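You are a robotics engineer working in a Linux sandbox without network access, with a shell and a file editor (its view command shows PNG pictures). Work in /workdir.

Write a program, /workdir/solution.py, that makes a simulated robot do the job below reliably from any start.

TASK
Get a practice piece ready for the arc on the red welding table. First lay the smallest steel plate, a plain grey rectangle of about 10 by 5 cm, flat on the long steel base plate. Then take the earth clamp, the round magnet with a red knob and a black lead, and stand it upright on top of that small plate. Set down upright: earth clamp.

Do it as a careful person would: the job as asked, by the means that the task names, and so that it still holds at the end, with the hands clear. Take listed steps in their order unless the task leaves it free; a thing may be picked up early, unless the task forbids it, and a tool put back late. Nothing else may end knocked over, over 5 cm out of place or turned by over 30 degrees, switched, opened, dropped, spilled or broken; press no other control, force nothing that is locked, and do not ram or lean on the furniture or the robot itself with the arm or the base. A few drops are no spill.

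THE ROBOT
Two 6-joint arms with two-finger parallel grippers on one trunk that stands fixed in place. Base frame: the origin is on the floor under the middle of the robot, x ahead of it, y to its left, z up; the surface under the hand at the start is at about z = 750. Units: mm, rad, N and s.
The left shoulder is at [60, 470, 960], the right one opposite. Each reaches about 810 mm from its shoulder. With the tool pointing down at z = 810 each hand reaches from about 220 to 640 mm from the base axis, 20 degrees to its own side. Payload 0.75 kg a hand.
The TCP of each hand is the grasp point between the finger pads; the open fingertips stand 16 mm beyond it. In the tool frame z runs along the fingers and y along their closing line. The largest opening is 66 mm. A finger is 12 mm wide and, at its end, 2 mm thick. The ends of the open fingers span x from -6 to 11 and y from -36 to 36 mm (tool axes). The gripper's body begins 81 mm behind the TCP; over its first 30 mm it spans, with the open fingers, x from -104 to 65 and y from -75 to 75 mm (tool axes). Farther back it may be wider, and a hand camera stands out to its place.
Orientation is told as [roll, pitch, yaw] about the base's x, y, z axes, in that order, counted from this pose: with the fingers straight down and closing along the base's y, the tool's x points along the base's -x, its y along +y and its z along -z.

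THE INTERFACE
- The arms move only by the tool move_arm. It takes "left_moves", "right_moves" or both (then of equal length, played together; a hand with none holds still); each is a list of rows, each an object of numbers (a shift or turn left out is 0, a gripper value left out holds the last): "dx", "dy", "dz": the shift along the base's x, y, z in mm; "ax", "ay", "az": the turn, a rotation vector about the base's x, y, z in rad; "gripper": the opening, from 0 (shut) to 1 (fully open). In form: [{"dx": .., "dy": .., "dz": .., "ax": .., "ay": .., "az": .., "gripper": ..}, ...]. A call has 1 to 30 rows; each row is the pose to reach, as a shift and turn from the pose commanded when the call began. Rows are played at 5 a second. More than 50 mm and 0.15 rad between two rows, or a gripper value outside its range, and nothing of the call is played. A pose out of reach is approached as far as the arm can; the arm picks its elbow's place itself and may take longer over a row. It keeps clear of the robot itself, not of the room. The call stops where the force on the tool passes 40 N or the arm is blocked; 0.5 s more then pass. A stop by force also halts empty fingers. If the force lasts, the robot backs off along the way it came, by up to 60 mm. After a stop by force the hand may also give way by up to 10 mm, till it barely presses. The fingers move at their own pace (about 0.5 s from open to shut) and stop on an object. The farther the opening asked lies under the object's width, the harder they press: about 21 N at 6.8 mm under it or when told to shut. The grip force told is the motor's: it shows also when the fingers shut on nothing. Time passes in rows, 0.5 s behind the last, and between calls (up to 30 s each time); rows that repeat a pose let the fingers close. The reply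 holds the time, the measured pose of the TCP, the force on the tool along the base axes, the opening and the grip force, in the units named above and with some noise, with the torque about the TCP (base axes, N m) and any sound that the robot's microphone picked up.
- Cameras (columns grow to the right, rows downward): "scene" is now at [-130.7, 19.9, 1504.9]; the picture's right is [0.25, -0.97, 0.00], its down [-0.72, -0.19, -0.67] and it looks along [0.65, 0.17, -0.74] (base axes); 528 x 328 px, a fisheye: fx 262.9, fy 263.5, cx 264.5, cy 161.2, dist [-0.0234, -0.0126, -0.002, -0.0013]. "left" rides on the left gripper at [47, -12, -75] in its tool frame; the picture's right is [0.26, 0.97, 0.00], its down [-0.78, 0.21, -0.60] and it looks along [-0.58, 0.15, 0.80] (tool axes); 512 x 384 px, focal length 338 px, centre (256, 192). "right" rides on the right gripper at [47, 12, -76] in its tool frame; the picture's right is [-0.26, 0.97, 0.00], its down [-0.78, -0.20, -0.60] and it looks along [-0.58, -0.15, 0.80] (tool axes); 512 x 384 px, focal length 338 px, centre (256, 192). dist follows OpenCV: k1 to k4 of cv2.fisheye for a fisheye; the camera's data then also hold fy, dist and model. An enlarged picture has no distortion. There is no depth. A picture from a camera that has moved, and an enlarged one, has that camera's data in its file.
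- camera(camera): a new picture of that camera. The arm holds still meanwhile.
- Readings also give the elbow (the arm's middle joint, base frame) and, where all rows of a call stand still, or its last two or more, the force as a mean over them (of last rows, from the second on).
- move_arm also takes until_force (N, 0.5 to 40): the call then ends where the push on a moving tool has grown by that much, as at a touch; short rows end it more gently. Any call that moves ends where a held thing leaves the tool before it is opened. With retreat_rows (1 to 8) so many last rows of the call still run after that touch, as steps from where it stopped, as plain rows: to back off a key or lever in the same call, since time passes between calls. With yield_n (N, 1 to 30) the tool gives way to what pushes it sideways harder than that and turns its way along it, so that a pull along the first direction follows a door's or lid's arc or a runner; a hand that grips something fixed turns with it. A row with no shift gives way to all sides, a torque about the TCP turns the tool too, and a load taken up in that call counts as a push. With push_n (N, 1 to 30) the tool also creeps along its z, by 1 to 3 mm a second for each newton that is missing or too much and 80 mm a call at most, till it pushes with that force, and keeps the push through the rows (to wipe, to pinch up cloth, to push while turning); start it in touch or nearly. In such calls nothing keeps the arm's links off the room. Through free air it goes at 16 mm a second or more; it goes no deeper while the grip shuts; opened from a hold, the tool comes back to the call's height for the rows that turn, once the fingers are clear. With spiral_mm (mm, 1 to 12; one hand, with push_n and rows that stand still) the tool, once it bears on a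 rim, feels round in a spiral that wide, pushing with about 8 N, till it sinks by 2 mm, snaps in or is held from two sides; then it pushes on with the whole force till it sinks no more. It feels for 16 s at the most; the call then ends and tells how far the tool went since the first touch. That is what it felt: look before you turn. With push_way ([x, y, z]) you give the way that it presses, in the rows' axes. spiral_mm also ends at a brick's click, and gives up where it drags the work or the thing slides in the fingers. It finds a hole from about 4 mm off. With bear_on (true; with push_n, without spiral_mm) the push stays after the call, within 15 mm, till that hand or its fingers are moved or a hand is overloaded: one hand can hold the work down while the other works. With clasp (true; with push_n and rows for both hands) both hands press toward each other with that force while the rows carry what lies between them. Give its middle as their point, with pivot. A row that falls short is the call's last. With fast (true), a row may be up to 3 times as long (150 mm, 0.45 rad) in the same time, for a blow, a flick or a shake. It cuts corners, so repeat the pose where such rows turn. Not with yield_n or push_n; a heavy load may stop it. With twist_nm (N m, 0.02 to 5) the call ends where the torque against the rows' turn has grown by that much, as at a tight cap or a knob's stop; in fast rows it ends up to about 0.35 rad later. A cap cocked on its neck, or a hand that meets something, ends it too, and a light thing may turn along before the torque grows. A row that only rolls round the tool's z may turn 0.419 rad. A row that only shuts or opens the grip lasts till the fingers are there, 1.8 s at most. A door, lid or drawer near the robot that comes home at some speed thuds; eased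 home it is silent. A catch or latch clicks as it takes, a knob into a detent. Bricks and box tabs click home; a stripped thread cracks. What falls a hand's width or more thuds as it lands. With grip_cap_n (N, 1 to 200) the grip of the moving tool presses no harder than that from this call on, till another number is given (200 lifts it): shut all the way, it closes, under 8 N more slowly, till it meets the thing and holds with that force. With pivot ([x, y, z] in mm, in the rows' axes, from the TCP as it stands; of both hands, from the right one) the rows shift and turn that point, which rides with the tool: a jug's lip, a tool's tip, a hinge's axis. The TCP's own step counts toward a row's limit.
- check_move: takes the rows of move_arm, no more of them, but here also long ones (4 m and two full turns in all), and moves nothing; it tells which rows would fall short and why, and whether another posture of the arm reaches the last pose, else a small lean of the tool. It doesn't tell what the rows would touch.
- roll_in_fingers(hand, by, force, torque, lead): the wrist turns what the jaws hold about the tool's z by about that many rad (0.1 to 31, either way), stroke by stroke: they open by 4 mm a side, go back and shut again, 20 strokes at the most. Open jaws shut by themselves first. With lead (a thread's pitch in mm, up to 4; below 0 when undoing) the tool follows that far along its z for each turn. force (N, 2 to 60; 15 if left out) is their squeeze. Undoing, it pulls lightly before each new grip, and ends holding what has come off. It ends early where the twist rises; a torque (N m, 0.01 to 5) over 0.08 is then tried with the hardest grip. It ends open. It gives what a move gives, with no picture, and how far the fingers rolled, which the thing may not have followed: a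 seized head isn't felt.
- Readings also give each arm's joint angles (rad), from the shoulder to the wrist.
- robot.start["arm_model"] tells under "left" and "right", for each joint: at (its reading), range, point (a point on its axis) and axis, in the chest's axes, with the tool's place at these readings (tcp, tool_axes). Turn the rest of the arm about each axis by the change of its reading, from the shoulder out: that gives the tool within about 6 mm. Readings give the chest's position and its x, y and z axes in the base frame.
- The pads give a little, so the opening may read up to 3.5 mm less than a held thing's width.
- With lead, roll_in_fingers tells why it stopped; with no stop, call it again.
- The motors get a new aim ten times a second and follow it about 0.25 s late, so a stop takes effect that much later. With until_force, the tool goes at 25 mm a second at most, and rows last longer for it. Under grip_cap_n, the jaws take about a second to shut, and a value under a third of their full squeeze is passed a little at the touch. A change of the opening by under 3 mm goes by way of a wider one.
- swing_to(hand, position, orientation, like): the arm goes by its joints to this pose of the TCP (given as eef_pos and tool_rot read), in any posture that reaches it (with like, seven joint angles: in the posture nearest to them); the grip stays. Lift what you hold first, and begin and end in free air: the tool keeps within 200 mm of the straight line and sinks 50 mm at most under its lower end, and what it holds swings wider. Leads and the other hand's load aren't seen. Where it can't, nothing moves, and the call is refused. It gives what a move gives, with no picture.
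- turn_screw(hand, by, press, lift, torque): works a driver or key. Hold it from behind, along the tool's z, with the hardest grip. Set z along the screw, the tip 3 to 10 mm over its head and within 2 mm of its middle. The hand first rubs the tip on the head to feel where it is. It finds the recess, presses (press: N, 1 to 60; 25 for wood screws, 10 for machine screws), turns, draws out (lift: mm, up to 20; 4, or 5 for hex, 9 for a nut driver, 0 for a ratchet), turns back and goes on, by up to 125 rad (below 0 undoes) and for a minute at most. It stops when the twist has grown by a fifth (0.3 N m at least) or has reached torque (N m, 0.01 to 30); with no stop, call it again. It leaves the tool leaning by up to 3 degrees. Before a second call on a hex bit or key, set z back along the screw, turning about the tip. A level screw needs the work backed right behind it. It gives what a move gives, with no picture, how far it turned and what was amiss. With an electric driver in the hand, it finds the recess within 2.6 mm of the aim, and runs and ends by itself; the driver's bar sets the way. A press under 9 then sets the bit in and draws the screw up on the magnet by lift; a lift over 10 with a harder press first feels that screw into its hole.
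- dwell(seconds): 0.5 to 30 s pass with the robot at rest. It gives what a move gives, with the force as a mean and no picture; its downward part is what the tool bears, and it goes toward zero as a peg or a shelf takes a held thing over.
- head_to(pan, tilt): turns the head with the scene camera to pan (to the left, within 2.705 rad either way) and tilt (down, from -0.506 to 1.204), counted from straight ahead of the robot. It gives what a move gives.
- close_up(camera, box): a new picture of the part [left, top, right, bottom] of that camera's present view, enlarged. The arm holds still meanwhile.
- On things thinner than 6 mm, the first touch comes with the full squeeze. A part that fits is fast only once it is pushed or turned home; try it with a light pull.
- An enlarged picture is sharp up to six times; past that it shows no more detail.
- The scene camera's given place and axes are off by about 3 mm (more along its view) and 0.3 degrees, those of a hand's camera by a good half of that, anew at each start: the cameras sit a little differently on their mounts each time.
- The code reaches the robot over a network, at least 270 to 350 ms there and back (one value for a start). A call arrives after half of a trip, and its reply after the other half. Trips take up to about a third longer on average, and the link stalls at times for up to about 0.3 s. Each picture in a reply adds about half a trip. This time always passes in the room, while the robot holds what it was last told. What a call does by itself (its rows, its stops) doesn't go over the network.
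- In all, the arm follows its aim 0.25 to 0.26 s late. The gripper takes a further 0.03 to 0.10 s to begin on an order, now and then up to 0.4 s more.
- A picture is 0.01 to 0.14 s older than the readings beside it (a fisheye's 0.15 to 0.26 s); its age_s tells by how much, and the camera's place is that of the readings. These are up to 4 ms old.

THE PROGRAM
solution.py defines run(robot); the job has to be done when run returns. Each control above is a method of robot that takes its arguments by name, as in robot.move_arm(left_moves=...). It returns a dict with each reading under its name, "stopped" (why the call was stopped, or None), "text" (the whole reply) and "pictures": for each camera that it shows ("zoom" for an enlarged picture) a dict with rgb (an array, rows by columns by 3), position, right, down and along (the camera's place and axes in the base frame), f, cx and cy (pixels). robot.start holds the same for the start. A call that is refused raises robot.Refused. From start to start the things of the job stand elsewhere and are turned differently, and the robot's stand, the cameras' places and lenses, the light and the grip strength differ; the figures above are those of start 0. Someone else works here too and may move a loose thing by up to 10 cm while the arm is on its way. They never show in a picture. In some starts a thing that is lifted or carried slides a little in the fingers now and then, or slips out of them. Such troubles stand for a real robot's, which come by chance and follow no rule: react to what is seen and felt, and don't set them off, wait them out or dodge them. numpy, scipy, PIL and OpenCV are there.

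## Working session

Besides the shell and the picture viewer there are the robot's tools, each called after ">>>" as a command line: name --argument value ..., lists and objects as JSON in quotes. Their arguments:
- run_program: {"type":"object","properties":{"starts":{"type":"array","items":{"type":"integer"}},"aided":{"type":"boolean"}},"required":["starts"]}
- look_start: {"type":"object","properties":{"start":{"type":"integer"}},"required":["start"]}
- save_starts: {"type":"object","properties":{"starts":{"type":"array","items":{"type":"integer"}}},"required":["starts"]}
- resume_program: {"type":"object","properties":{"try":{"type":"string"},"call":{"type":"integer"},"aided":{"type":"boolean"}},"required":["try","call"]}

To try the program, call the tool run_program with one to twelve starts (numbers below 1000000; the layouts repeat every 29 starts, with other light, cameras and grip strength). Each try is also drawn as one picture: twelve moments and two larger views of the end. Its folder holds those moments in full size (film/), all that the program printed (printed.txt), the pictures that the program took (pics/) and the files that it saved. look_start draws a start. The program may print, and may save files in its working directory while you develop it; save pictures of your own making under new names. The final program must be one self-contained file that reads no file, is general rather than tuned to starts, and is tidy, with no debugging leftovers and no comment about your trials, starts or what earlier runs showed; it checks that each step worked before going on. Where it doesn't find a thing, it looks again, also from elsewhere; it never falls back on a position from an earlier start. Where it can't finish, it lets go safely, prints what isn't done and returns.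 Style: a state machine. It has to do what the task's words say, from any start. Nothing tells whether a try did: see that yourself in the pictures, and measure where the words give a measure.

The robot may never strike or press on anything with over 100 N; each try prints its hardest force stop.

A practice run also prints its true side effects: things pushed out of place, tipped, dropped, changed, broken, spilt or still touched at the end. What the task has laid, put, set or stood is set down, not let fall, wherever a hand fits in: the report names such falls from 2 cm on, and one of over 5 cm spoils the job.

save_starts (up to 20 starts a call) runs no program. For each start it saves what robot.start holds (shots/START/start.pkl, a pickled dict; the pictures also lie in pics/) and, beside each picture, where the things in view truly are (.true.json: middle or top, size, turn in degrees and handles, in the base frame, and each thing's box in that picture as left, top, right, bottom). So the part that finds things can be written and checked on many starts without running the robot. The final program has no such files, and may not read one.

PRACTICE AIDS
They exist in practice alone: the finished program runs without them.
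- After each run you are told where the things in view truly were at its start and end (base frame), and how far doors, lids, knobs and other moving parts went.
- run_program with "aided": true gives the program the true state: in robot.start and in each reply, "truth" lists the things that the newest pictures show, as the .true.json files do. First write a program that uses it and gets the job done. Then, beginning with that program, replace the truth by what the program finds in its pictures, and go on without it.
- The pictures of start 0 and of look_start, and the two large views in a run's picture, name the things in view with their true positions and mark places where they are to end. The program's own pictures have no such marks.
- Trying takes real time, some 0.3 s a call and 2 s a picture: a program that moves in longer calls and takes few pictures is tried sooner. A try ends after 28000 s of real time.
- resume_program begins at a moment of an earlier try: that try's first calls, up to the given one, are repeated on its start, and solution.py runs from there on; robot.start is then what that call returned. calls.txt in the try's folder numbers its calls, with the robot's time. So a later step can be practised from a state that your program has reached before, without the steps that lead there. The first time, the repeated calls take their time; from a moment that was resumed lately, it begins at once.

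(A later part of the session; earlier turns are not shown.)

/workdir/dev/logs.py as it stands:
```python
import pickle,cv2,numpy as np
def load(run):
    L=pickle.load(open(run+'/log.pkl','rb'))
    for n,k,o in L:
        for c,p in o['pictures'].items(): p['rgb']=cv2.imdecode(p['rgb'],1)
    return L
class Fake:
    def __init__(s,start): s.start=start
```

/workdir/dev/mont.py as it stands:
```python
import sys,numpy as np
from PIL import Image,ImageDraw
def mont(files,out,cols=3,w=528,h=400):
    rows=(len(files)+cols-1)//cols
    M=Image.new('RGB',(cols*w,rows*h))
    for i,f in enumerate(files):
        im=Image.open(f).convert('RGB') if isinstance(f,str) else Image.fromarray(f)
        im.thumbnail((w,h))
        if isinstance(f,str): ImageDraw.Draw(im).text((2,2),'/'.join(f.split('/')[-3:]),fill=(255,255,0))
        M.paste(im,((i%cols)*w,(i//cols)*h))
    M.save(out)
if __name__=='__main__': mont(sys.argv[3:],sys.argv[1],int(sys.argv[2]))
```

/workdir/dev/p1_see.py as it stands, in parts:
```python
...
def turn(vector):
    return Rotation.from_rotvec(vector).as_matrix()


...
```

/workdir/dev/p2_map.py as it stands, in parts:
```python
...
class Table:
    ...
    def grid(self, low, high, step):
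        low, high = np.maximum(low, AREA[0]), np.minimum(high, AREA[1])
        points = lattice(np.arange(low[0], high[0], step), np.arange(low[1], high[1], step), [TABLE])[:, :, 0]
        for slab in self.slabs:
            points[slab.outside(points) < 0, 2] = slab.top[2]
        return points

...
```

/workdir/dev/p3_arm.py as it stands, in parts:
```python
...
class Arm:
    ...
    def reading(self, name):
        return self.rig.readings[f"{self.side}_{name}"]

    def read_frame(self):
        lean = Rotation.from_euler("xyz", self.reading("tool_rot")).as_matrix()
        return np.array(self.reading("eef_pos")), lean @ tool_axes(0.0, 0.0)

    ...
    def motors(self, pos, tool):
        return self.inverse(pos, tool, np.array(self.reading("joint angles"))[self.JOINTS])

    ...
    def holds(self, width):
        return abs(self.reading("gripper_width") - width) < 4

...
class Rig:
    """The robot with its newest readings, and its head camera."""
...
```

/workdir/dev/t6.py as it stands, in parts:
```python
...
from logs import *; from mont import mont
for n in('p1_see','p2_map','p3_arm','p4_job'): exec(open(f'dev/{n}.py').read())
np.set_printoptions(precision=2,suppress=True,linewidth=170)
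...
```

```bash
cd /workdir; cut -c1-230 runs/006_start18/trace.txt; ls runs/006_start18 runs/006_start18/pics
```

```text
    state survey
#1 t=3.5 r n=14 [ 330.3 -468.5 1002.2  0.  0.02] F [3.9, 0.9, -5.1] w 65.8  
#2 t=5.4 l n=5 [333.7 469.6 998.  0.  0.01] F [13.7, -1.1, 0.7] w 66.2  
#3 head_to  [('coupon', [249.0, 314.0, 753.0], 106.0, 0), (' clamp', [259.0, 59.0, 808.0], -90.0, 1)]
#4 dwell  [('coupon', [249.0, 314.0, 753.0], 106.0, 0), (' clamp', [259.0, 59.0, 808.0], -90.0, 1)]
#5 camera scene [('coupon', [249.0, 314.0, 753.0], 106.0, 0), (' clamp', [259.0, 59.0, 808.0], -90.0, 1)]
#6 close_up scene [('coupon', [249.0, 314.0, 753.0], 106.0, 0), (' clamp', [259.0, 59.0, 808.0], -90.0, 1)]
#7 close_up scene [('coupon', [249.0, 314.0, 753.0], 106.0, 0), (' clamp', [259.0, 59.0, 808.0], -90.0, 1)]
    sides [0.74 0.88 0.74 0.57]
    spot 0.77
    spot 0.62
    spot 0.59
#8 close_up scene [('coupon', [249.0, 314.0, 753.0], 106.0, 0), (' clamp', [259.0, 59.0, 808.0], -90.0, 1)]
    spot 0.79
    clamp parts [0.57 0.81 0.57 0.81]
#9 close_up scene [('coupon', [249.0, 314.0, 753.0], 106.0, 0), (' clamp', [259.0, 59.0, 808.0], -90.0, 1)]
    sides [0.7 0.84 0.81 0.69]
    found slab([465.01 64.19 758. ] 90.0) slab([247.63 319.73 756. ] 105.9) clamp([245.99 63.31 826.9 ] [ 0.01 -0.01 1. ])
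    stands [-247.18 59.77 -0. ] 779.9 0.55
    state reach_coupon
    plan 5.82 left [253.12 315.05 766. -1.29 0. ] [451.04 144.2 774. -0.  0. ]
#10 t=15.2 l n=6 [251.9 318.1 937.9 -0.34 -0.03] F [0.4, 0.3, 7.8] w 66.2  
#11 camera left [('coupon', [249.0, 314.0, 753.0], 106.0, 0), (' clamp', [259.0, 59.0, 808.0], -90.0, 1)]
    reg [-2.12 1.62 1.95] [-4.08 1.42 3.77] 0.72 [0. 0. 0. 0. 0. 0.]
#12 t=20.5 l n=11 [249.94 315.77 926.88 -1.29 0.02] F [-8.3, 6.7, -1.0] w 66.2  
#13 t=22.6 l n=6 [246.98 343.95 874.28 -1.3 -0.02] F [-0.4, -2.1, 8.1] w 66.2  
#14 t=23.9 l n=2 [243.18 348.25 870.95 -1.3 -0. ] F [0.9, -2.3, 4.9] w 66.2  
#15 camera left [('coupon', [249.0, 314.0, 753.0], 106.0, 0), (' clamp', [259.0, 59.0, 808.0], -90.0, 1)]
    reg [-0.01 0.08 -0.17] [ 0.01 1.28 -1.17] 0.65 [-1.87 -1.19 0.27 2.96 0.91 -1.13]
    sides [0.77 0.76 0.61 0.68]
    seen coupon [ 0.01 -0.41 0. ] -0.11
#16 t=27.7 l n=7 [248.88 320.28 794.25 -1.29 0.02] F [-6.8, 8.4, 5.8] w 66.2  
#17 t=29.0 l n=2 [252.32 315.02 795.18 -1.29 0. ] F [-7.7, 6.4, 4.3] w 66.2  
#18 camera left [('coupon', [249.0, 314.0, 753.0], 106.0, 0), (' clamp', [259.0, 59.0, 808.0], -90.0, 1)]
    reg [-0.19 0.21 -0.19] [-2.15 -1.63 -1.77] 0.68 [-2.2 -1.09 0.47 3.03 0.67 -1.67]
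    sides [0.79 0.62 0.62]
    seen coupon [0.17 0.54 0. ] -0.16
    state grip_coupon
#19 t=31.5 l n=3 [254.24 312.53 779.58 -1.29 -0.01] F [-5.1, 2.6, 7.4] w 66.2  
#20 t=32.9 l n=2 [256.02 313.88 778.56 -1.3 -0.01] F [-0.4, -0.7, 7.3] w 66.2  
#21 t=34.2 l n=2 [254.81 314.22 777.87 -1.29 -0. ] F [0.5, 1.1, 3.7] w 66.2  
#22 t=35.7 l n=3 [253.2 314.75 773.73 -1.3 0. ] F [2.1, -3.2, 7.3] w 66.2  
#23 t=37.0 l n=2 [252.77 315.38 771.27 -1.3 0. ] F [1.0, -2.2, 7.4] w 66.2  
#24 t=38.3 l n=2 [252.98 315.55 768.12 -1.29 0. ] F [0.5, 0.1, 7.4] w 66.2  
#25 t=39.6 l n=2 [252.98 315.8 767.71 -1.3 0. ] F [1.9, -2.1, 18.7] w 66.2  
#26 t=40.9 l n=2 [253.1 315.8 767.71 -1.3 0. ] F [-1.4, 2.4, 29.2] w 66.2  
#27 t=42.2 l n=2 [253. 315.76 767.72 -1.3 0. ] F [1.1, -2.9, 10.3] w 66.2  
    touch 1.71 2.
#28 t=44.1 l n=4 [252.31 315.52 767.83 -1.29 0. ] F [-1.5, -2.0, 7.3] w 49.2  
    state carry_coupon
    path [16. 16. 16. 16. 16. 16. 16. 16. 16. 16. 16. 16. 16. 16. 16. 16. 16. 16. 16.]
#29 t=46.2 l n=6 [247.13 320.99 783.2 -1.3 0.03] F [1.8, -2.0, -15.4] w 49.2  
#30 t=47.9 l n=4 [250.75 316.91 791.25 -1.3 0.01] F [2.9, -3.2, -11.6] w 49.2  
#31 t=50.4 l n=8 [322.76 255.89 797.93 -0.86 -0.02] F [-8.7, 10.3, 0.9] w 49.2  
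#32 t=52.6 l n=7 [383.1 202.63 789.56 -0.43 0. ] F [-11.5, 10.8, 0.6] w 49.2  
#33 t=55.1 l n=8 [451.71 144.39 787.88 -0.  0. ] F [-15.1, 14.6, 0.7] w 49.2  
    state lay_coupon
#34 camera left [('coupon', [444.0, 138.0, 772.0], -179.0, 1), (' clamp', [259.0, 59.0, 808.0], -90.0, 1)]
    reg [ 0.19 0.36 -0.22] [-3.81 -1.78 -3.1 ] 0.32 [-1.81 -0.77 0.62 3.58 0.25 -1.94]
#35 t=57.5 l n=3 [452.76 142.14 785.84 0. -0. ] F [-0.8, 0.4, 4.0] w 49.2  
#36 t=58.9 l n=2 [452.9 142.17 784.34 0. -0. ] F [-0.5, 1.4, 3.0] w 49.2  
#37 t=60.1 l n=2 [452.83 142.08 781.65 0. -0. ] F [-0.1, 0.7, 1.9] w 49.2  
#38 t=61.4 l n=2 [452.77 142.07 778.88 0. -0. ] F [-1.0, 0.5, 3.5] w 49.2  
#39 t=62.7 l n=2 [452.89 141.79 777.28 0. -0. ] F [-5.4, 4.7, 5.3] w 49.2  
#40 t=64.0 l n=2 [453.11 142.01 776.68 0. -0. ] F [-3.5, 3.3, 8.4] w 49.2  
#41 t=65.2 l n=2 [453.42 141.64 776.67 0. -0.01] F [-4.8, 4.4, 10.2] w 49.2  
#42 t=66.6 l n=2 [453.54 141.54 776.68 0. -0.01] F [-9.0, 8.8, 6.4] w 49.2  
    touch 0.95 2.
#43 t=68.6 l n=4 [454.09 142.92 776.77 0. -0. ] F [-5.0, 6.2, 7.0] w 65.4  
#44 t=71.8 l n=12 [450.22 143.58 895.98 0.  0.03] F [0.0, 1.1, -9.2] w 65.4  
    state survey
#45 t=75.0 l n=11 [ 338.53 466.7 1021.34 -0.  -0.03] F [13.6, -1.8, 2.5] w 65.4  
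#46 close_up scene [('coupon', [445.0, 135.0, 761.0], -179.0, 0), (' clamp', [259.0, 59.0, 808.0], -90.0, 1)]
    sides [0.74 0.88 0.74 0.57]
    spot 0.78
    spot 0.62
    spot 0.59
#47 close_up scene [('coupon', [445.0, 135.0, 761.0], -179.0, 0), (' clamp', [259.0, 59.0, 808.0], -90.0, 1)]
    spot 0.79
    clamp parts [0.57 0.81 0.56 0.81]
#48 close_up scene [('coupon', [445.0, 135.0, 761.0], -179.0, 0), (' clamp', [259.0, 59.0, 808.0], -90.0, 1)]
    sides [0.58 0.5 0.88 0.78]
    found slab([464.98 64.21 758. ] 90.0) slab([444.29 139.89 764. ] 0.9) clamp([245.94 63.3 827.02] [ 0.01 -0.01 1. ])
    stands [-191.63 -71.87 0. ] 780.02 0.58
    state reach_clamp
    plan 0. left [245.94 63.3 827.02 -0.  0. ] [444.29 139.89 811.  0.22 0. ]
#49 t=81.1 l n=12 [238.84 66.53 930.08 -0. -0.02] F [-6.8, 16.4, -3.2] w 65.4  
#50 t=83.0 l n=5 [225.26 60.71 893.02 -0. -0. ] F [0.4, -3.0, 6.6] w 65.4  
#51 t=84.2 l n=2 [220.7 63.29 885.51 0. -0. ] F [2.9, -3.8, 6.4] w 65.4  
#52 camera left [('coupon', [445.0, 135.0, 761.0], -179.0, 0), (' clamp', [259.0, 59.0, 808.0], -90.0, 1)]
    reg [-0.23 -0.66 0.75] [-5.65 -3.3 2.4 ] 0.65 [-1.81 -0.77 0.62 3.58 0.25 -1.94]
    spot 0.75
    clamp parts [0.59 0.85 0.64 0.81]
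    seen clamp [-0.37 -0.25 -0.16] [ 0. -0.01 1. ]
#53 t=88.3 l n=6 [243.44 62.38 831.11 0.  0. ] F [-2.3, 2.4, 5.4] w 65.4  
#54 camera left [('coupon', [445.0, 135.0, 761.0], -179.0, 0), (' clamp', [259.0, 59.0, 808.0], -90.0, 1)]
    reg [ 0.15 0.07 -0.19] [-0.66 0.45 -1.13] 0.63 [-0.72 -1.04 0.57 2.97 0.14 0.16]
    spot 0.74
    clamp parts [0.5 0.78 0.63 0.76]
    seen clamp [-0.33 -0.11 0.28] [ 0. -0.01 1. ]
    state grip_clamp
#55 t=91.2 l n=2 [244.81 63.78 827.11 -0.  0. ] F [-3.5, 5.2, 5.0] w 65.4  
#56 t=93.0 l n=4 [245.89 62.19 826.64 -0.  0. ] F [-0.5, -2.0, 6.0] w 29.4  
#57 camera left [('coupon', [445.0, 135.0, 761.0], -179.0, 0), (' clamp', [260.0, 59.0, 808.0], -91.0, 0)]
    reg [-0.07 0.07 0.2 ] [ 0.43 -0.37 -0.05] 0.58 [-0.67 -0.94 0.64 2.97 0.13 0.03]
    clamp parts [0.39 0.75 0.6 0.79]
    held 0.57 [-0.06 1.84 -0.21] [ 0.01 -0.01 -1. ] [246.45 63.83 779.79]
    state carry_clamp
    path [31. 31. 31. 31. 31. 31. 31. 31. 31. 31. 31. 31. 16. 16. 16. 16.]
#58 t=96.3 l n=5 [245.44 68.71 827.13 -0.  0.02] F [-0.7, 5.0, -7.3] w 29.4  
#59 t=98.3 l n=5 [245.91 65.56 832.42 0.01 0.01] F [3.2, -0.6, -12.0] w 29.4  
#60 t=100.0 l n=4 [246.51 61.15 841.6 0.  0. ] F [2.4, -0.8, -12.8] w 29.4  
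#61 t=102.2 l n=6 [308.73 82.68 852.44 0.08 -0. ] F [-6.8, 9.0, -5.9] w 29.4  
#62 t=104.5 l n=7 [377.47 111.8 851.66 0.15 -0. ] F [-9.3, 10.5, 0.1] w 29.4  
#63 t=107.0 l n=8 [445.49 139.79 825.4 0.23 -0. ] F [-17.0, 14.5, -0.8] w 29.4  
    state stand_clamp
#64 camera left [('coupon', [445.0, 135.0, 761.0], -179.0, 0), (' clamp', [460.0, 143.0, 805.0], -78.0, 0)]
    reg [0.39 0.1 0.16] [ 0.64 3.02 -2.49] 0.5 [-0.73 -0.88 0.53 3.08 0.14 0.09]
    clamp parts [0.53 0.71 0.56 0.72]
    held 0.6 [ 0.41 1.69 -2.33] [ 0. 0. -1.] [445.48 144.62 778.27]
#65 close_up scene [('coupon', [445.0, 135.0, 761.0], -179.0, 0), (' clamp', [460.0, 143.0, 805.0], -78.0, 0)]
    sides [0.33 0.86 0.71]
    coupon under clamp 0.33 [0.08 0.31 0. ]
#66 t=110.4 l n=2 [446.05 140.81 820.95 0.22 0. ] F [-15.1, 14.2, 1.2] w 29.4  
#67 t=111.7 l n=2 [446.46 136.98 820.89 0.22 -0. ] F [1.2, -1.1, 1.8] w 29.4  
#68 t=113.0 l n=2 [444.55 138.37 818.09 0.22 -0. ] F [1.1, -1.0, 0.5] w 29.4  
#69 t=114.3 l n=2 [443.72 139.23 817.9 0.22 0. ] F [-6.9, 6.2, -2.6] w 29.4  
#70 t=115.5 l n=2 [443.18 139.9 818.99 0.22 0.01] F [-12.5, 10.8, -4.4] w 29.4  
#71 t=117.0 l n=3 [446.48 137.11 819.28 0.22 -0.01] F [0.6, -1.1, 0.8] w 29.4  
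#72 t=118.3 l n=2 [447.21 136.33 819.09 0.22 -0.01] F [3.8, -3.8, 1.1] w 29.4  
#73 t=119.6 l n=2 [447.63 135.96 818.68 0.22 -0.01] F [0.2, -1.5, 2.9] w 29.4  
#74 t=120.9 l n=2 [447.76 136.09 817.19 0.22 -0.01] F [0.8, -0.8, 2.1] w 29.4  
#75 t=122.2 l n=2 [448.18 135.8 815.5 0.22 -0.01] F [-1.4, 0.5, 2.9] w 29.4  
#76 t=123.5 l n=2 [448.51 135.71 813.42 0.22 -0.01] F [0.9, -2.4, 3.7] w 29.4  
#77 t=124.8 l n=2 [448.12 136.1 810.33 0.22 -0.01] F [-0.8, -0.6, 5.2] w 29.4  
#78 t=126.1 l n=2 [448.33 136.12 810.32 0.22 -0.01] F [0.9, -1.9, 9.8] w 29.4  
#79 t=127.3 l n=2 [448.64 135.95 810.21 0.22 -0.01] F [7.2, -5.5, 14.0] w 29.4  
#80 t=128.6 l n=2 [448.96 135.36 810.22 0.22 -0.02] F [2.3, -2.9, 13.7] w 29.3  
#81 t=129.9 l n=2 [448.97 135.26 810.33 0.22 -0.02] F [-0.6, -0.6, 5.7] w 29.3  
    touch 1.55 3.
#82 t=131.8 l n=4 [449.42 136.26 810.38 0.22 -0.02] F [-8.2, 7.4, 2.5] w 66.0  
#83 t=134.4 l n=9 [445.87 138.69 896.17 0.22 0.01] F [0.5, 1.4, -7.9] w 66.0  
    state survey
#84 t=137.6 l n=11 [ 335.66 466.15 1023.07 0.  -0.02] F [14.3, 0.1, 2.6] w 66.0  
#85 close_up scene [('coupon', [441.0, 139.0, 761.0], -169.0, 0), (' clamp', [457.0, 143.0, 792.0], -68.0, 1)]
    sides [0.74 0.89 0.74 0.56]
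    spot 0.71
    spot 0.62
    spot 0.59
#86 close_up scene [('coupon', [441.0, 139.0, 761.0], -169.0, 0), (' clamp', [457.0, 143.0, 792.0], -68.0, 1)]
    spot 0.71
    clamp parts [0.66 0.81 0.67 0.81]
#87 close_up scene [('coupon', [441.0, 139.0, 761.0], -169.0, 0), (' clamp', [457.0, 143.0, 792.0], -68.0, 1)]
    sides [0.2 0.1 0.02]
    sides [0.16 0. 0.18]
    sides [0. 0.2 0.06]
#88 close_up scene [('coupon', [441.0, 139.0, 761.0], -169.0, 0), (' clamp', [457.0, 143.0, 792.0], -68.0, 1)]
    sides [0.17 0. 0.15]
    sides [0.2 0.08 0.03]
    sides [0. 0.21 0.06]
#89 close_up scene [('coupon', [441.0, 139.0, 761.0], -169.0, 0), (' clamp', [457.0, 143.0, 792.0], -68.0, 1)]
    sides [0.19 0.1 0.01]
    sides [0.05 0.13 0.14]
    found slab([465.15 64.1 758. ] 90.0) None clamp([443.36 143.43 811.74] [0.01 0.02 1. ])
    SETBACK a thing is not seen
    state recover
#90 t=143.7 l n=4 [ 334.76 466.33 1022.76 0.  -0.01] F [11.3, -2.9, 0.7] w 66.0  
    state survey
#91 close_up scene [('coupon', [441.0, 139.0, 761.0], -169.0, 0), (' clamp', [457.0, 143.0, 792.0], -68.0, 1)]
    sides [0.74 0.89 0.74 0.56]
    spot 0.71
    spot 0.62
    spot 0.59
#92 close_up scene [('coupon', [441.0, 139.0, 761.0], -169.0, 0), (' clamp', [457.0, 143.0, 792.0], -68.0, 1)]
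    spot 0.71
    clamp parts [0.66 0.81 0.66 0.81]
#93 close_up scene [('coupon', [441.0, 139.0, 761.0], -169.0, 0), (' clamp', [457.0, 143.0, 792.0], -68.0, 1)]
    sides [0.19 0.09 0.01]
    sides [0.16 0.01 0.15]
    sides [0.09 0.1 0.08]
#94 close_up scene [('coupon', [441.0, 139.0, 761.0], -169.0, 0), (' clamp', [457.0, 143.0, 792.0], -68.0, 1)]
    sides [0.17 0. 0.11]
    sides [0.2 0.07 0.02]
    sides [0. 0.21 0.06]
#95 close_up scene [('coupon', [441.0, 139.0, 761.0], -169.0, 0), (' clamp', [457.0, 143.0, 792.0], -68.0, 1)]
    sides [0.19 0.1 0.01]
    sides [0.17 0. 0.15]
    found slab([465.14 64.11 758. ] 90.0) None clamp([443.35 143.44 811.74] [0.01 0.02 1. ])
    SETBACK a thing is not seen
    state recover
#96 t=149.8 l n=4 [ 333.47 466.41 1022.65 0.  -0.01] F [8.1, -1.2, -1.0] w 66.0  
    state survey
#97 close_up scene [('coupon', [441.0, 139.0, 761.0], -169.0, 0), (' clamp', [457.0, 143.0, 792.0], -68.0, 1)]
    sides [0.74 0.89 0.74 0.56]
    spot 0.71
    spot 0.62
    spot 0.59
#98 close_up scene [('coupon', [441.0, 139.0, 761.0], -169.0, 0), (' clamp', [457.0, 143.0, 792.0], -68.0, 1)]
    spot 0.71
    clamp parts [0.66 0.81 0.66 0.81]
#99 close_up scene [('coupon', [441.0, 139.0, 761.0], -169.0, 0), (' clamp', [457.0, 143.0, 792.0], -68.0, 1)]
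    sides [0.2 0.09 0.02]
    sides [0.17 0. 0.17]
    sides [0. 0.21 0.06]
#100 close_up scene [('coupon', [441.0, 139.0, 761.0], -169.0, 0), (' clamp', [457.0, 143.0, 792.0], -68.0, 1)]
    sides [0.2 0.08 0.02]
    sides [0.17 0. 0.11]
    sides [0. 0.2 0.06]
#101 close_up scene [('coupon', [441.0, 139.0, 761.0], -169.0, 0), (' clamp', [457.0, 143.0, 792.0], -68.0, 1)]
    sides [0.19 0.1 0.01]
    sides [0.16 0. 0.12]
    found slab([465.08 64.08 758. ] 90.0) None clamp([443.35 143.42 811.78] [0.01 0.02 1. ])
    SETBACK a thing is not seen
    state recover
#102 t=156.0 l n=4 [ 333.07 466.4 1022.94 0.  -0.01] F [6.8, -0.2, -0.9] w 66.0  
    cpu 17.41
runs/006_start18:
calls.txt
film
film.png
log.pkl
pics
printed.txt
solution.py
trace.txt

runs/006_start18/pics:
000_left.json
000_left.png
000_right.json
000_right.png
000_scene.json
000_scene.png
006_scene.json
006_scene.png
007_zoom.json
007_zoom.png
008_zoom.json
008_zoom.png
009_zoom.json
009_zoom.png
010_zoom.json
010_zoom.png
013_left.json
013_left.png
018_left.json
018_left.png
022_left.json
022_left.png
042_left.json
042_left.png
058_zoom.json
058_zoom.png
059_zoom.json
059_zoom.png
060_zoom.json
060_zoom.png
066_left.json
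066_left.png
069_left.json
069_left.png
072_left.json
072_left.png
082_left.json
082_left.png
083_zoom.json
083_zoom.png
107_zoom.json
107_zoom.png
108_zoom.json
108_zoom.png
109_zoom.json
109_zoom.png
110_zoom.json
110_zoom.png
111_zoom.json
111_zoom.png
114_zoom.json
114_zoom.png
115_zoom.json
115_zoom.png
116_zoom.json
116_zoom.png
117_zoom.json
117_zoom.png
118_zoom.json
118_zoom.png
121_zoom.json
121_zoom.png
122_zoom.json
122_zoom.png
123_zoom.json
123_zoom.png
124_zoom.json
124_zoom.png
125_zoom.json
125_zoom.png
```

```bash
cd /workdir; python3 dev/mont.py /tmp/m.png 3 runs/006_start18/pics/083_zoom.png runs/006_start18/pics/107_zoom.png runs/006_start18/pics/108_zoom.png runs/006_start18/pics/082_left.png $(ls runs/006_start16/pics/*zoom.png | sed -n '9,10p'); ls runs/006_start16/pics/*.png | xargs -n1 basename | tr '\n' ' '
```

```text
000_left.png 000_right.png 000_scene.png 006_scene.png 007_zoom.png 008_zoom.png 009_zoom.png 010_zoom.png 013_right.png 017_right.png 021_right.png 041_right.png 064_zoom.png 065_zoom.png 066_zoom.png 071_right.png 075_right.png 079_right.png 086_right.png 087_zoom.png 098_zoom.png 099_zoom.png 100_zoom.png 101_zoom.png 102_zoom.png 104_zoom.png 105_zoom.png 107_zoom.png 108_zoom.png 109_zoom.png 
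```

View /tmp/m.png

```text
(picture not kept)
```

```bash
cd /workdir; sed -n '/state reach_clamp/,$p' runs/006_start0/trace.txt | cut -c1-170 | head -150
```

```text
    state reach_clamp
    plan 0. left [299.39 7.9 821.32 -0.  0. ] [496.3 189.28 811.  0.35 0. ]
#48 t=76.2 l n=13 [295.94 11.92 927.64 -0. -0.01] F [-11.0, 19.6, -3.8] w 65.7  
#49 t=78.0 l n=5 [275.76 6.08 886.62 -0.01 -0.01] F [3.5, -4.8, 5.3] w 65.7  
#50 camera left [('coupon', [498.0, 191.0, 761.0], 0.0, 0), (' clamp', [309.0, 9.0, 808.0], -90.0, 1)]
    reg [-0.05 0.3 -0.22] [ 3.56 -0.68 -1.1 ] 0.61 [ 3.19 0.72 -0.34 -6.83 -2.27 1.32]
    spot 0.72
    clamp parts [0.57 0.7 0.66 0.82]
    seen clamp [-2.65 -0.07 3.51] [ 0. -0.01 1. ]
#51 t=81.9 l n=6 [295.11 7.76 828.56 0.  0.01] F [1.8, -3.3, 5.7] w 65.7  
#52 camera left [('coupon', [498.0, 191.0, 761.0], 0.0, 0), (' clamp', [309.0, 9.0, 808.0], -90.0, 1)]
    reg [-0.01 -0.02 -0.06] [0.04 0.36 0.89] 0.62 [ 2.74 1.28 -1.13 -6.52 -1.97 0.57]
    spot 0.71
    clamp parts [0.49 0.73 0.65 0.77]
    seen clamp [-0.42 0.06 0.65] [ 0. -0.01 1. ]
    state grip_clamp
#53 t=84.7 l n=3 [296.23 9.11 823.27 0.  0. ] F [-3.7, 7.3, 2.2] w 65.7  
#54 t=86.0 l n=2 [296.08 9.61 823.08 0.01 0. ] F [-9.1, 17.9, 0.6] w 65.7  
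#55 t=87.2 l n=2 [296.63 8.21 824.66 -0.  0. ] F [-2.7, 5.4, 1.2] w 65.7  
#56 t=89.1 l n=4 [296.71 8.01 824.65 -0.  0. ] F [-2.2, 4.5, 2.5] w 29.9  
#57 camera left [('coupon', [498.0, 191.0, 761.0], 0.0, 0), (' clamp', [310.0, 8.0, 808.0], -90.0, 1)]
    reg [ 0.04 -0.04 0.12] [ 0.51 0.25 -0.93] 0.51 [ 2.73 1.13 -1.03 -6.53 -1.94 0.5 ]
    clamp parts [0.35 0.66 0.57 0.74]
    held 0.52 [ 0.29 -0.76 -1.11] [ 0. -0.01 -1. ] [297.05 8. 777.83]
    state carry_clamp
    path [31. 31. 31. 31. 31. 31. 31. 31. 31. 16. 16. 16. 16. 16. 16. 16. 16. 16. 16.]
#58 t=92.5 l n=5 [296.56 12.68 825.46 -0.  0.01] F [-2.6, 8.1, -8.0] w 29.9  
#59 t=94.3 l n=5 [297.31 10.37 833.93 0.  0.01] F [1.1, 1.0, -12.5] w 29.9  
#60 t=95.8 l n=3 [297.53 6.54 843.23 0.  0. ] F [7.9, -11.3, -7.5] w 29.9  
#61 t=98.0 l n=7 [359.14 63.8 846.02 0.11 0.01] F [13.0, -15.8, -6.5] w 29.9  
#62 t=100.8 l n=9 [429.42 128.77 835.3 0.23 -0.01] F [-8.6, 4.9, -6.1] w 29.9  
#63 t=103.3 l n=8 [496.73 187.64 836.02 0.35 -0.01] F [-20.1, 9.5, -2.2] w 29.9  
    state stand_clamp
#64 t=104.7 l n=3 [496.05 189.4 827.4 0.35 -0. ] F [-17.8, 9.0, -0.1] w 29.9  
#65 camera left [('coupon', [498.0, 191.0, 761.0], 0.0, 0), (' clamp', [504.0, 196.0, 813.0], -70.0, 1)]
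    reg [ 0.57 -0.02 -0.03] [-4.66 -0.13 1.99] 0.48 [ 2.68 1.23 -1.02 -6.59 -2.03 0.6 ]
    clamp parts [0.39 0.73 0.52 0.66]
    held 0.53 [ 0.67 -0.7 -2.68] [-0. -0.01 -1. ] [490.74 189.4 785.07]
#66 close_up scene [('coupon', [498.0, 191.0, 761.0], 0.0, 0), (' clamp', [505.0, 196.0, 814.0], -70.0, 1)]
    sides [0.52 0.23 0.86 0.74]
    coupon under clamp 0.23 [0.09 0.34 0. ]
    SETBACK the small plate is no longer where it was
    state recover
#67 t=108.6 l n=4 [493.25 188.5 831.08 0.35 -0.01] F [-15.9, 9.3, 0.1] w 65.6  
    state survey
#68 t=111.1 l n=8 [492.91 189.43 899.45 0.35 0.02] F [-2.7, 1.5, -8.3] w 65.6  
#69 t=113.9 l n=10 [ 335.14 467.6 1019.76 0.  -0.01] F [12.3, -1.3, 2.8] w 65.6  
#70 close_up scene [('coupon', [498.0, 189.0, 761.0], -1.0, 0), (' clamp', [502.0, 190.0, 793.0], -73.0, 3)]
    sides [0.7 0.9 0.57 0.56]
    spot 0.63
    spot 0.52
    spot 0.46
#71 close_up scene [('coupon', [498.0, 189.0, 761.0], -1.0, 0), (' clamp', [502.0, 190.0, 793.0], -73.0, 3)]
    spot 0.58
    clamp parts [0.65 0.84 0.64 0.79]
#72 close_up scene [('coupon', [498.0, 189.0, 761.0], -1.0, 0), (' clamp', [502.0, 190.0, 793.0], -73.0, 3)]
    sides [0.74 0.36 0.32]
    found slab([514.16 7.41 758. ] 90.0) slab([550.37 187.39 764. ] -0.2) clamp([493.17 185.59 805.82] [ 0.04 -0.05 1. ])
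    stands [-63.47 -1.05 0. ] 758.91 3.71
    state reach_clamp
    plan 0. left [493.17 185.59 805.82 -0.  0. ] [550.37 187.39 811.  0.01 0. ]
#73 t=119.6 l n=10 [488.3 188.24 929.76 -0.01 -0. ] F [-18.4, 12.1, -4.7] w 65.6  
#74 t=121.7 l n=6 [471.19 184.9 871.52 -0. -0.01] F [4.5, -2.2, 5.3] w 65.6  
#75 t=123.0 l n=2 [467.67 185.8 865.02 0. -0. ] F [5.2, -1.1, 4.7] w 65.6  
#76 camera left [('coupon', [498.0, 189.0, 761.0], -1.0, 0), (' clamp', [502.0, 190.0, 793.0], -73.0, 3)]
    reg [-0.55 -0.2 -0.09] [-0.82 -0.56 0.33] 0.64 [ 3.17 0.51 -0.07 -7.12 -1.96 1.26]
    spot 0.7
    clamp parts [0.71 0.82 0.7 0.82]
    seen clamp [-5.23 -1.77 4.79] [ 0.02 -0.05 1. ]
#77 t=126.9 l n=5 [482.38 183.56 810.19 0.01 0.01] F [-14.0, 8.1, 2.5] w 65.6  
#78 t=128.2 l n=2 [486.44 185.4 811.04 -0.01 0.01] F [-12.6, 7.5, 0.5] w 65.6  
#79 t=129.4 l n=2 [490.39 182.88 815.39 -0. -0.01] F [-4.6, 2.5, 1.0] w 65.6  
#80 t=130.7 l n=2 [490.22 182.41 814.92 0. -0. ] F [8.8, -6.1, 1.6] w 65.6  
#81 t=132.0 l n=2 [488.28 183.62 813.51 0.  0. ] F [3.3, -3.1, -0.1] w 65.6  
#82 camera left [('coupon', [498.0, 189.0, 761.0], -1.0, 0), (' clamp', [502.0, 190.0, 793.0], -73.0, 3)]
    reg [-0.02 0.04 0.03] [0.24 1.05 0.36] 0.62 [ 3.14 0.1 0.59 -6.76 -2.69 1.01]
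    spot 0.71
    clamp parts [0.57 0.7 0.64 0.73]
    seen clamp [ 0.17 -0.1 -0.09] [ 0.02 -0.05 1. ]
    state grip_clamp
#83 t=134.7 l n=2 [488.51 185.27 813.17 0.  0. ] F [7.2, -3.9, 2.8] w 65.6  
#84 t=135.9 l n=2 [488.19 184.13 813.1 0.  0. ] F [-0.6, 0.7, 3.1] w 65.6  
#85 t=137.2 l n=2 [488.66 182.68 811.57 -0. -0.01] F [5.6, -2.7, 4.2] w 65.6  
#86 t=138.5 l n=2 [488.5 183.14 811.25 -0. -0.01] F [-0.4, 2.2, 3.3] w 65.6  
#87 t=140.5 l n=4 [487.73 184.34 811.03 0. -0. ] F [-1.7, 1.4, 5.0] w 30.3  
#88 camera left [('coupon', [497.0, 189.0, 761.0], 0.0, 0), (' clamp', [501.0, 190.0, 793.0], -73.0, 3)]
    reg [ 0.01 -0.04 -0.13] [ 0.5 -0.18 -0.38] 0.58 [ 3.01 0.01 0.68 -6.72 -2.67 0.9 ]
    clamp parts [0.46 0.68 0.52 0.61]
    held 0.54 [ 1.96 -0.83 -1.94] [ 0. -0.06 -1. ] [486.53 186.25 765.68]
    state carry_clamp
    path [31. 31. 31. 28. 28. 16.]
#89 t=144.5 l n=8 [480.86 188.54 815.09 0.  0.04] F [-3.7, 1.9, -11.2] w 30.3  
#90 t=146.8 l n=7 [487.42 184.06 835.22 0.  0.01] F [-2.2, 1.2, -14.5] w 30.3  
#91 t=148.2 l n=3 [490.22 182.26 845.33 -0. -0.01] F [17.3, -9.4, -9.5] w 30.3  
#92 t=150.5 l n=7 [551.58 184.71 846.29 0.01 -0.03] F [-28.1, 13.7, -4.9] w 30.3  
    state stand_clamp
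#93 t=152.2 l n=4 [551.19 187.61 827.02 0. -0. ] F [-26.3, 12.5, -3.6] w 30.3  
#94 camera left [('coupon', [555.0, 193.0, 777.0], 0.0, 5), (' clamp', [562.0, 195.0, 809.0], -73.0, 6)]
    reg [ 0.23 0.13 -0.02] [-0.76 1.39 0.17] 0.48 [ 3.01 0.13 0.54 -6.75 -2.67 0.78]
    clamp parts [0.39 0.8 0.61 0.7 ]
    held 0.56 [ 1.55 -1.15 -2.27] [-0.08 -0.05 -1. ] [545.08 190.24 782.66]
#95 close_up scene [('coupon', [555.0, 193.0, 778.0], 0.0, 5), (' clamp', [562.0, 195.0, 809.0], -73.0, 6)]
    sides [0.01 0.15 0.47 0.45]
    coupon under clamp 0.01 [1.24 7.67 0. ]
    SETBACK the small plate is no longer where it was
    state recover
#96 t=156.2 l n=4 [551.81 188.14 829.16 0. -0. ] F [-13.7, 7.3, -1.6] w 65.6  
    state survey
#97 t=158.7 l n=8 [551.83 188.98 900.6 0.  0.03] F [-3.7, 1.4, -8.2] w 65.6  
#98 t=161.8 l n=11 [ 335.79 467.95 1027.17 0.  -0.04] F [13.4, -1.0, 2.7] w 65.6  
#99 close_up scene [('coupon', [554.0, 190.0, 761.0], 2.0, 0), (' clamp', [558.0, 191.0, 793.0], -71.0, 3)]
    sides [0.66 0.9 0.61 0.53]
    spot 0.64
    spot 0.52
    spot 0.46
#100 close_up scene [('coupon', [554.0, 190.0, 761.0], 2.0, 0), (' clamp', [558.0, 191.0, 793.0], -71.0, 3)]
    spot 0.58
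    clamp parts [0.58 0.82 0.64 0.8 ]
#101 close_up scene [('coupon', [554.0, 190.0, 761.0], 2.0, 0), (' clamp', [558.0, 191.0, 793.0], -71.0, 3)]
    sides [0.19 0.1 0.1 ]
    sides [0.13 0.1 ]
#102 close_up scene [('coupon', [554.0, 190.0, 761.0], 2.0, 0), (' clamp', [558.0, 191.0, 793.0], -71.0, 3)]
    sides [0.03 0.18 0.09]
    sides [0.07 0.14]
    sides [0.19 0.08 0.14]
#103 close_up scene [('coupon', [554.0, 190.0, 761.0], 2.0, 0), (' clamp', [558.0, 191.0, 793.0], -71.0, 3)]
    sides [0.19 0.11 0.1 ]
    sides [0.14 0.1 ]
    found slab([514.32 8.12 758. ] 90.1) None clamp([551.57 186.85 803.14] [ 0.02 -0.05 1. ])
    SETBACK a thing is not seen
    state recover
#104 t=167.8 l n=4 [ 334.74 468.01 1026.6  0.01 -0.03] F [8.7, -0.5, 1.5] w 65.6  
    cpu 20.84
```

```bash
cd /workdir; cat > dev/t7.py <<'E'
import sys,time; sys.path.insert(0,'dev')
from logs import *
for n in('p1_see','p2_map','p3_arm','p4_job'): exec(open(f'dev/{n}.py').read())
np.set_printoptions(precision=2,suppress=True,linewidth=170)
def note(*a): pass
class Play:
    Refused=KeyError
    def __init__(s,L): s.start=L[0][2]
import matplotlib; matplotlib.use('Agg'); import matplotlib.pyplot as P
runs=sys.argv[1:]
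f,ax=P.subplots(len(runs),6,figsize=(20,3*len(runs)))
for r,run in enumerate(runs):
    L=load(run);rig=Rig(Play(L));C={a.side:a.read_frame() for a in rig.arms};D=[]
    prev={a.side:a.motors(*a.read_frame()) for a in rig.arms}
    for n,k,o in L[1:]:
        rig.readings.update(o)
        for a in rig.arms:
            if a.side+'_moves' in k:
                w=k[a.side+'_moves'][-1];p,R=C[a.side]
                C[a.side]=p+[w.get(x,0) for x in('dx','dy','dz')],turn([w.get(x,0) for x in('ax','ay','az')])@R
                if o['stopped']: C[a.side]=a.read_frame();continue
                q=a.motors(*a.read_frame());lag=a.motors(*C[a.side])-q
                D.append((q-prev[a.side],lag,a.reading('gripper_width')<60));prev[a.side]=q
    d,l,h=map(np.array,zip(*D))
    for j in range(6):
        ax[r,j].scatter(np.arcsinh(np.degrees(d[:,j])*3),np.degrees(l[:,j]),c=np.where(h,'r','b'),s=10);ax[r,j].grid()
P.tight_layout();P.savefig('/tmp/m.png',dpi=75)
E
python3 dev/t7.py runs/006_start0 runs/006_start16 runs/006_start18
```

```text
Traceback (most recent call last):
  File "/workdir/dev/t7.py", line 9, in <module>
    import matplotlib; matplotlib.use('Agg'); import matplotlib.pyplot as P
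    ^^^^^^^^^^^^^^^^^
ModuleNotFoundError: No module named 'matplotlib'
```

View /tmp/m.png

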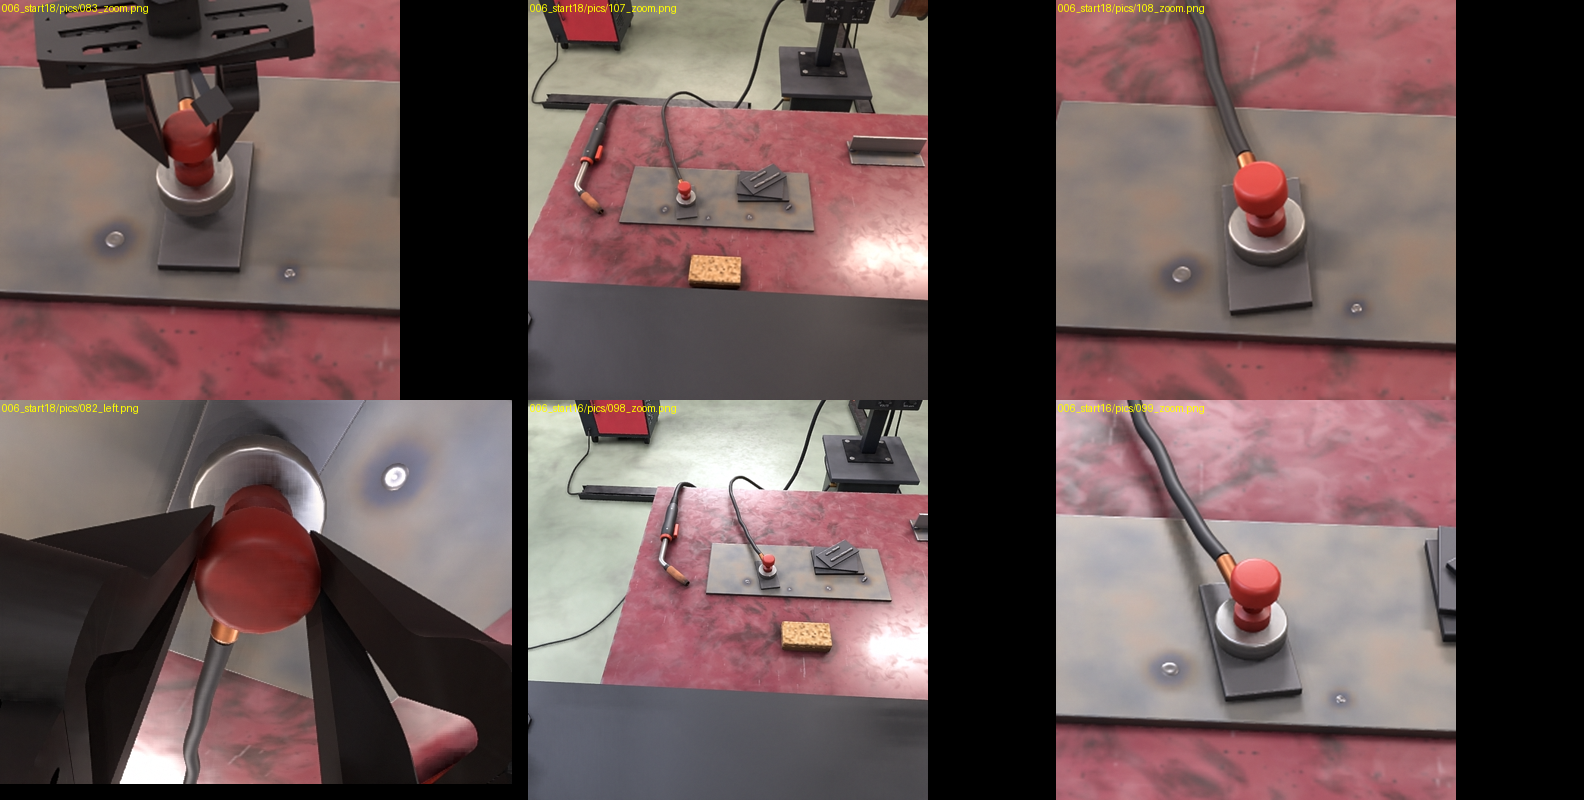

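```bash
cd /workdir; python3 - <<'E'
s=open('dev/t7.py').read()
s=s.replace("import matplotlib; matplotlib.use('Agg'); import matplotlib.pyplot as P\n","").replace("f,ax=P.subplots(len(runs),6,figsize=(20,3*len(runs)))\n","")
s=s[:s.index("    for j in range(6):")]+'''    d,l=np.degrees(d),np.degrees(l);print(run)
    for j in range(6):
        o=''
        for sg in(1,-1):
            for lo,hi in((.1,.7),(.7,99)):
                m=(sg*d[:,j]>lo)&(sg*d[:,j]<=hi);o+=f'  {sg:+d}>{lo}: n={m.sum():2d} {np.median(l[m,j]):5.2f} sd {l[m,j].std():.2f} |'
        print(j,o)
'''
open('dev/t7.py','w').write(s)
E
python3 dev/t7.py runs/006_start0 runs/006_start16 runs/006_start18 2>/dev/null
```

```text
runs/006_start0
0   +1>0.1: n= 3  0.18 sd 0.01 |  +1>0.7: n= 6  0.07 sd 0.18 |  -1>0.1: n= 6 -0.20 sd 0.06 |  -1>0.7: n=14 -0.17 sd 0.27 |
1   +1>0.1: n=13  1.02 sd 0.26 |  +1>0.7: n=16  0.89 sd 0.32 |  -1>0.1: n= 3 -1.48 sd 0.31 |  -1>0.7: n=12 -1.43 sd 0.74 |
2   +1>0.1: n= 7 -0.78 sd 0.64 |  +1>0.7: n=12 -0.12 sd 0.80 |  -1>0.1: n=12 -1.31 sd 0.39 |  -1>0.7: n=19 -1.48 sd 0.44 |
3   +1>0.1: n=21  0.16 sd 0.45 |  +1>0.7: n= 5 -0.40 sd 0.28 |  -1>0.1: n=13  0.13 sd 0.36 |  -1>0.7: n= 2  0.40 sd 0.28 |
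4   +1>0.1: n=11  0.64 sd 0.42 |  +1>0.7: n=14  0.51 sd 0.32 |  -1>0.1: n=20  0.43 sd 0.27 |  -1>0.7: n=16  0.09 sd 0.56 |
5   +1>0.1: n=10 -0.06 sd 0.31 |  +1>0.7: n= 9  0.07 sd 0.28 |  -1>0.1: n= 9 -0.29 sd 0.25 |  -1>0.7: n=12 -0.24 sd 0.36 |
runs/006_start16
0   +1>0.1: n= 5  0.35 sd 0.21 |  +1>0.7: n= 5  0.20 sd 0.10 |  -1>0.1: n= 4  0.16 sd 0.15 |  -1>0.7: n=13 -0.01 sd 0.27 |
1   +1>0.1: n=10  0.71 sd 0.25 |  +1>0.7: n=13  0.70 sd 0.27 |  -1>0.1: n= 5 -1.74 sd 0.77 |  -1>0.7: n=12 -1.19 sd 0.88 |
2   +1>0.1: n= 7 -1.18 sd 1.39 |  +1>0.7: n=13  0.08 sd 1.30 |  -1>0.1: n=11 -1.10 sd 0.65 |  -1>0.7: n=12 -1.42 sd 0.57 |
3   +1>0.1: n= 9 -0.35 sd 0.55 |  +1>0.7: n= 9 -0.41 sd 0.57 |  -1>0.1: n=13 -0.14 sd 0.74 |  -1>0.7: n=10 -0.33 sd 0.64 |
4   +1>0.1: n=10  0.65 sd 0.88 |  +1>0.7: n=14  0.65 sd 0.87 |  -1>0.1: n=12  0.71 sd 0.68 |  -1>0.7: n=14  0.18 sd 0.70 |
5   +1>0.1: n=12  0.05 sd 0.39 |  +1>0.7: n=11  0.33 sd 0.56 |  -1>0.1: n= 4  0.31 sd 0.42 |  -1>0.7: n=13  0.26 sd 0.51 |
runs/006_start18
0   +1>0.1: n= 9  0.03 sd 0.37 |  +1>0.7: n= 6  0.67 sd 0.52 |  -1>0.1: n= 8  0.37 sd 0.42 |  -1>0.7: n= 9 -0.04 sd 0.38 |
1   +1>0.1: n=14  0.51 sd 0.46 |  +1>0.7: n=14  0.83 sd 0.36 |  -1>0.1: n= 2 -1.31 sd 0.76 |  -1>0.7: n=10 -1.00 sd 1.04 |
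2   +1>0.1: n=12 -0.39 sd 0.50 |  +1>0.7: n= 8  0.63 sd 0.41 |  -1>0.1: n=13 -0.64 sd 0.23 |  -1>0.7: n= 9 -1.15 sd 0.33 |
3   +1>0.1: n=11 -1.16 sd 1.35 |  +1>0.7: n= 6  0.10 sd 0.72 |  -1>0.1: n= 9 -0.09 sd 1.33 |  -1>0.7: n= 5 -0.77 sd 1.04 |
4   +1>0.1: n=10 -0.08 sd 0.37 |  +1>0.7: n=13  0.07 sd 0.34 |  -1>0.1: n=22 -0.05 sd 0.41 |  -1>0.7: n=12 -0.52 sd 0.46 |
5   +1>0.1: n= 8  0.94 sd 1.55 |  +1>0.7: n= 9  0.03 sd 1.11 |  -1>0.1: n=11 -0.00 sd 1.51 |  -1>0.7: n=10 -0.05 sd 0.88 |
```

```bash
cd /workdir; ls runs; python3 dev/t7.py runs/005_start* 2>/dev/null | grep -E '^(runs|1|2)' | awk '{ if ($1 ~ /runs/) print; else {split($0,a,"|"); print $1, a[2], a[4]} }'
```

```text
003_start0
004_start0
005_start1
005_start11
005_start16
005_start17
005_start18
005_start4
005_start5
005_start9
006_start0
006_start16
006_start18
runs/005_start1
1   +1>0.7: n= 6  0.89 sd 0.18    -1>0.7: n= 4 -1.17 sd 0.81 
2   +1>0.7: n= 6  0.88 sd 0.23    -1>0.7: n= 6 -1.13 sd 0.67 
runs/005_start11
1   +1>0.7: n= 6  0.52 sd 0.29    -1>0.7: n= 3 -0.94 sd 0.23 
2   +1>0.7: n= 8  0.47 sd 0.65    -1>0.7: n= 3 -0.63 sd 0.18 
runs/005_start16
1   +1>0.7: n= 7  0.96 sd 0.25    -1>0.7: n= 4 -0.63 sd 0.47 
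2   +1>0.7: n= 7  1.00 sd 0.50    -1>0.7: n= 6 -0.64 sd 0.66 
runs/005_start17
1   +1>0.7: n= 7  0.95 sd 0.20    -1>0.7: n= 3 -0.55 sd 0.22 
2   +1>0.7: n= 8  0.17 sd 0.74    -1>0.7: n= 2 -1.11 sd 0.60 
runs/005_start18
1   +1>0.7: n= 5  0.70 sd 0.45    -1>0.7: n= 4 -0.69 sd 0.89 
2   +1>0.7: n= 6  0.26 sd 0.35    -1>0.7: n= 4 -0.43 sd 0.22 
runs/005_start4
1   +1>0.7: n= 6  1.10 sd 0.17    -1>0.7: n= 5 -0.86 sd 0.50 
2   +1>0.7: n= 7 -0.11 sd 0.63    -1>0.7: n= 5 -1.51 sd 0.41 
runs/005_start5
1   +1>0.7: n= 6  0.55 sd 0.23    -1>0.7: n= 2 -0.53 sd 0.24 
2   +1>0.7: n= 7  0.18 sd 0.56    -1>0.7: n= 3 -0.71 sd 0.03 
runs/005_start9
1   +1>0.7: n= 7  0.90 sd 0.56    -1>0.7: n= 4 -0.64 sd 0.98 
2   +1>0.7: n= 7  0.94 sd 1.07    -1>0.7: n= 5 -0.75 sd 1.20 
```

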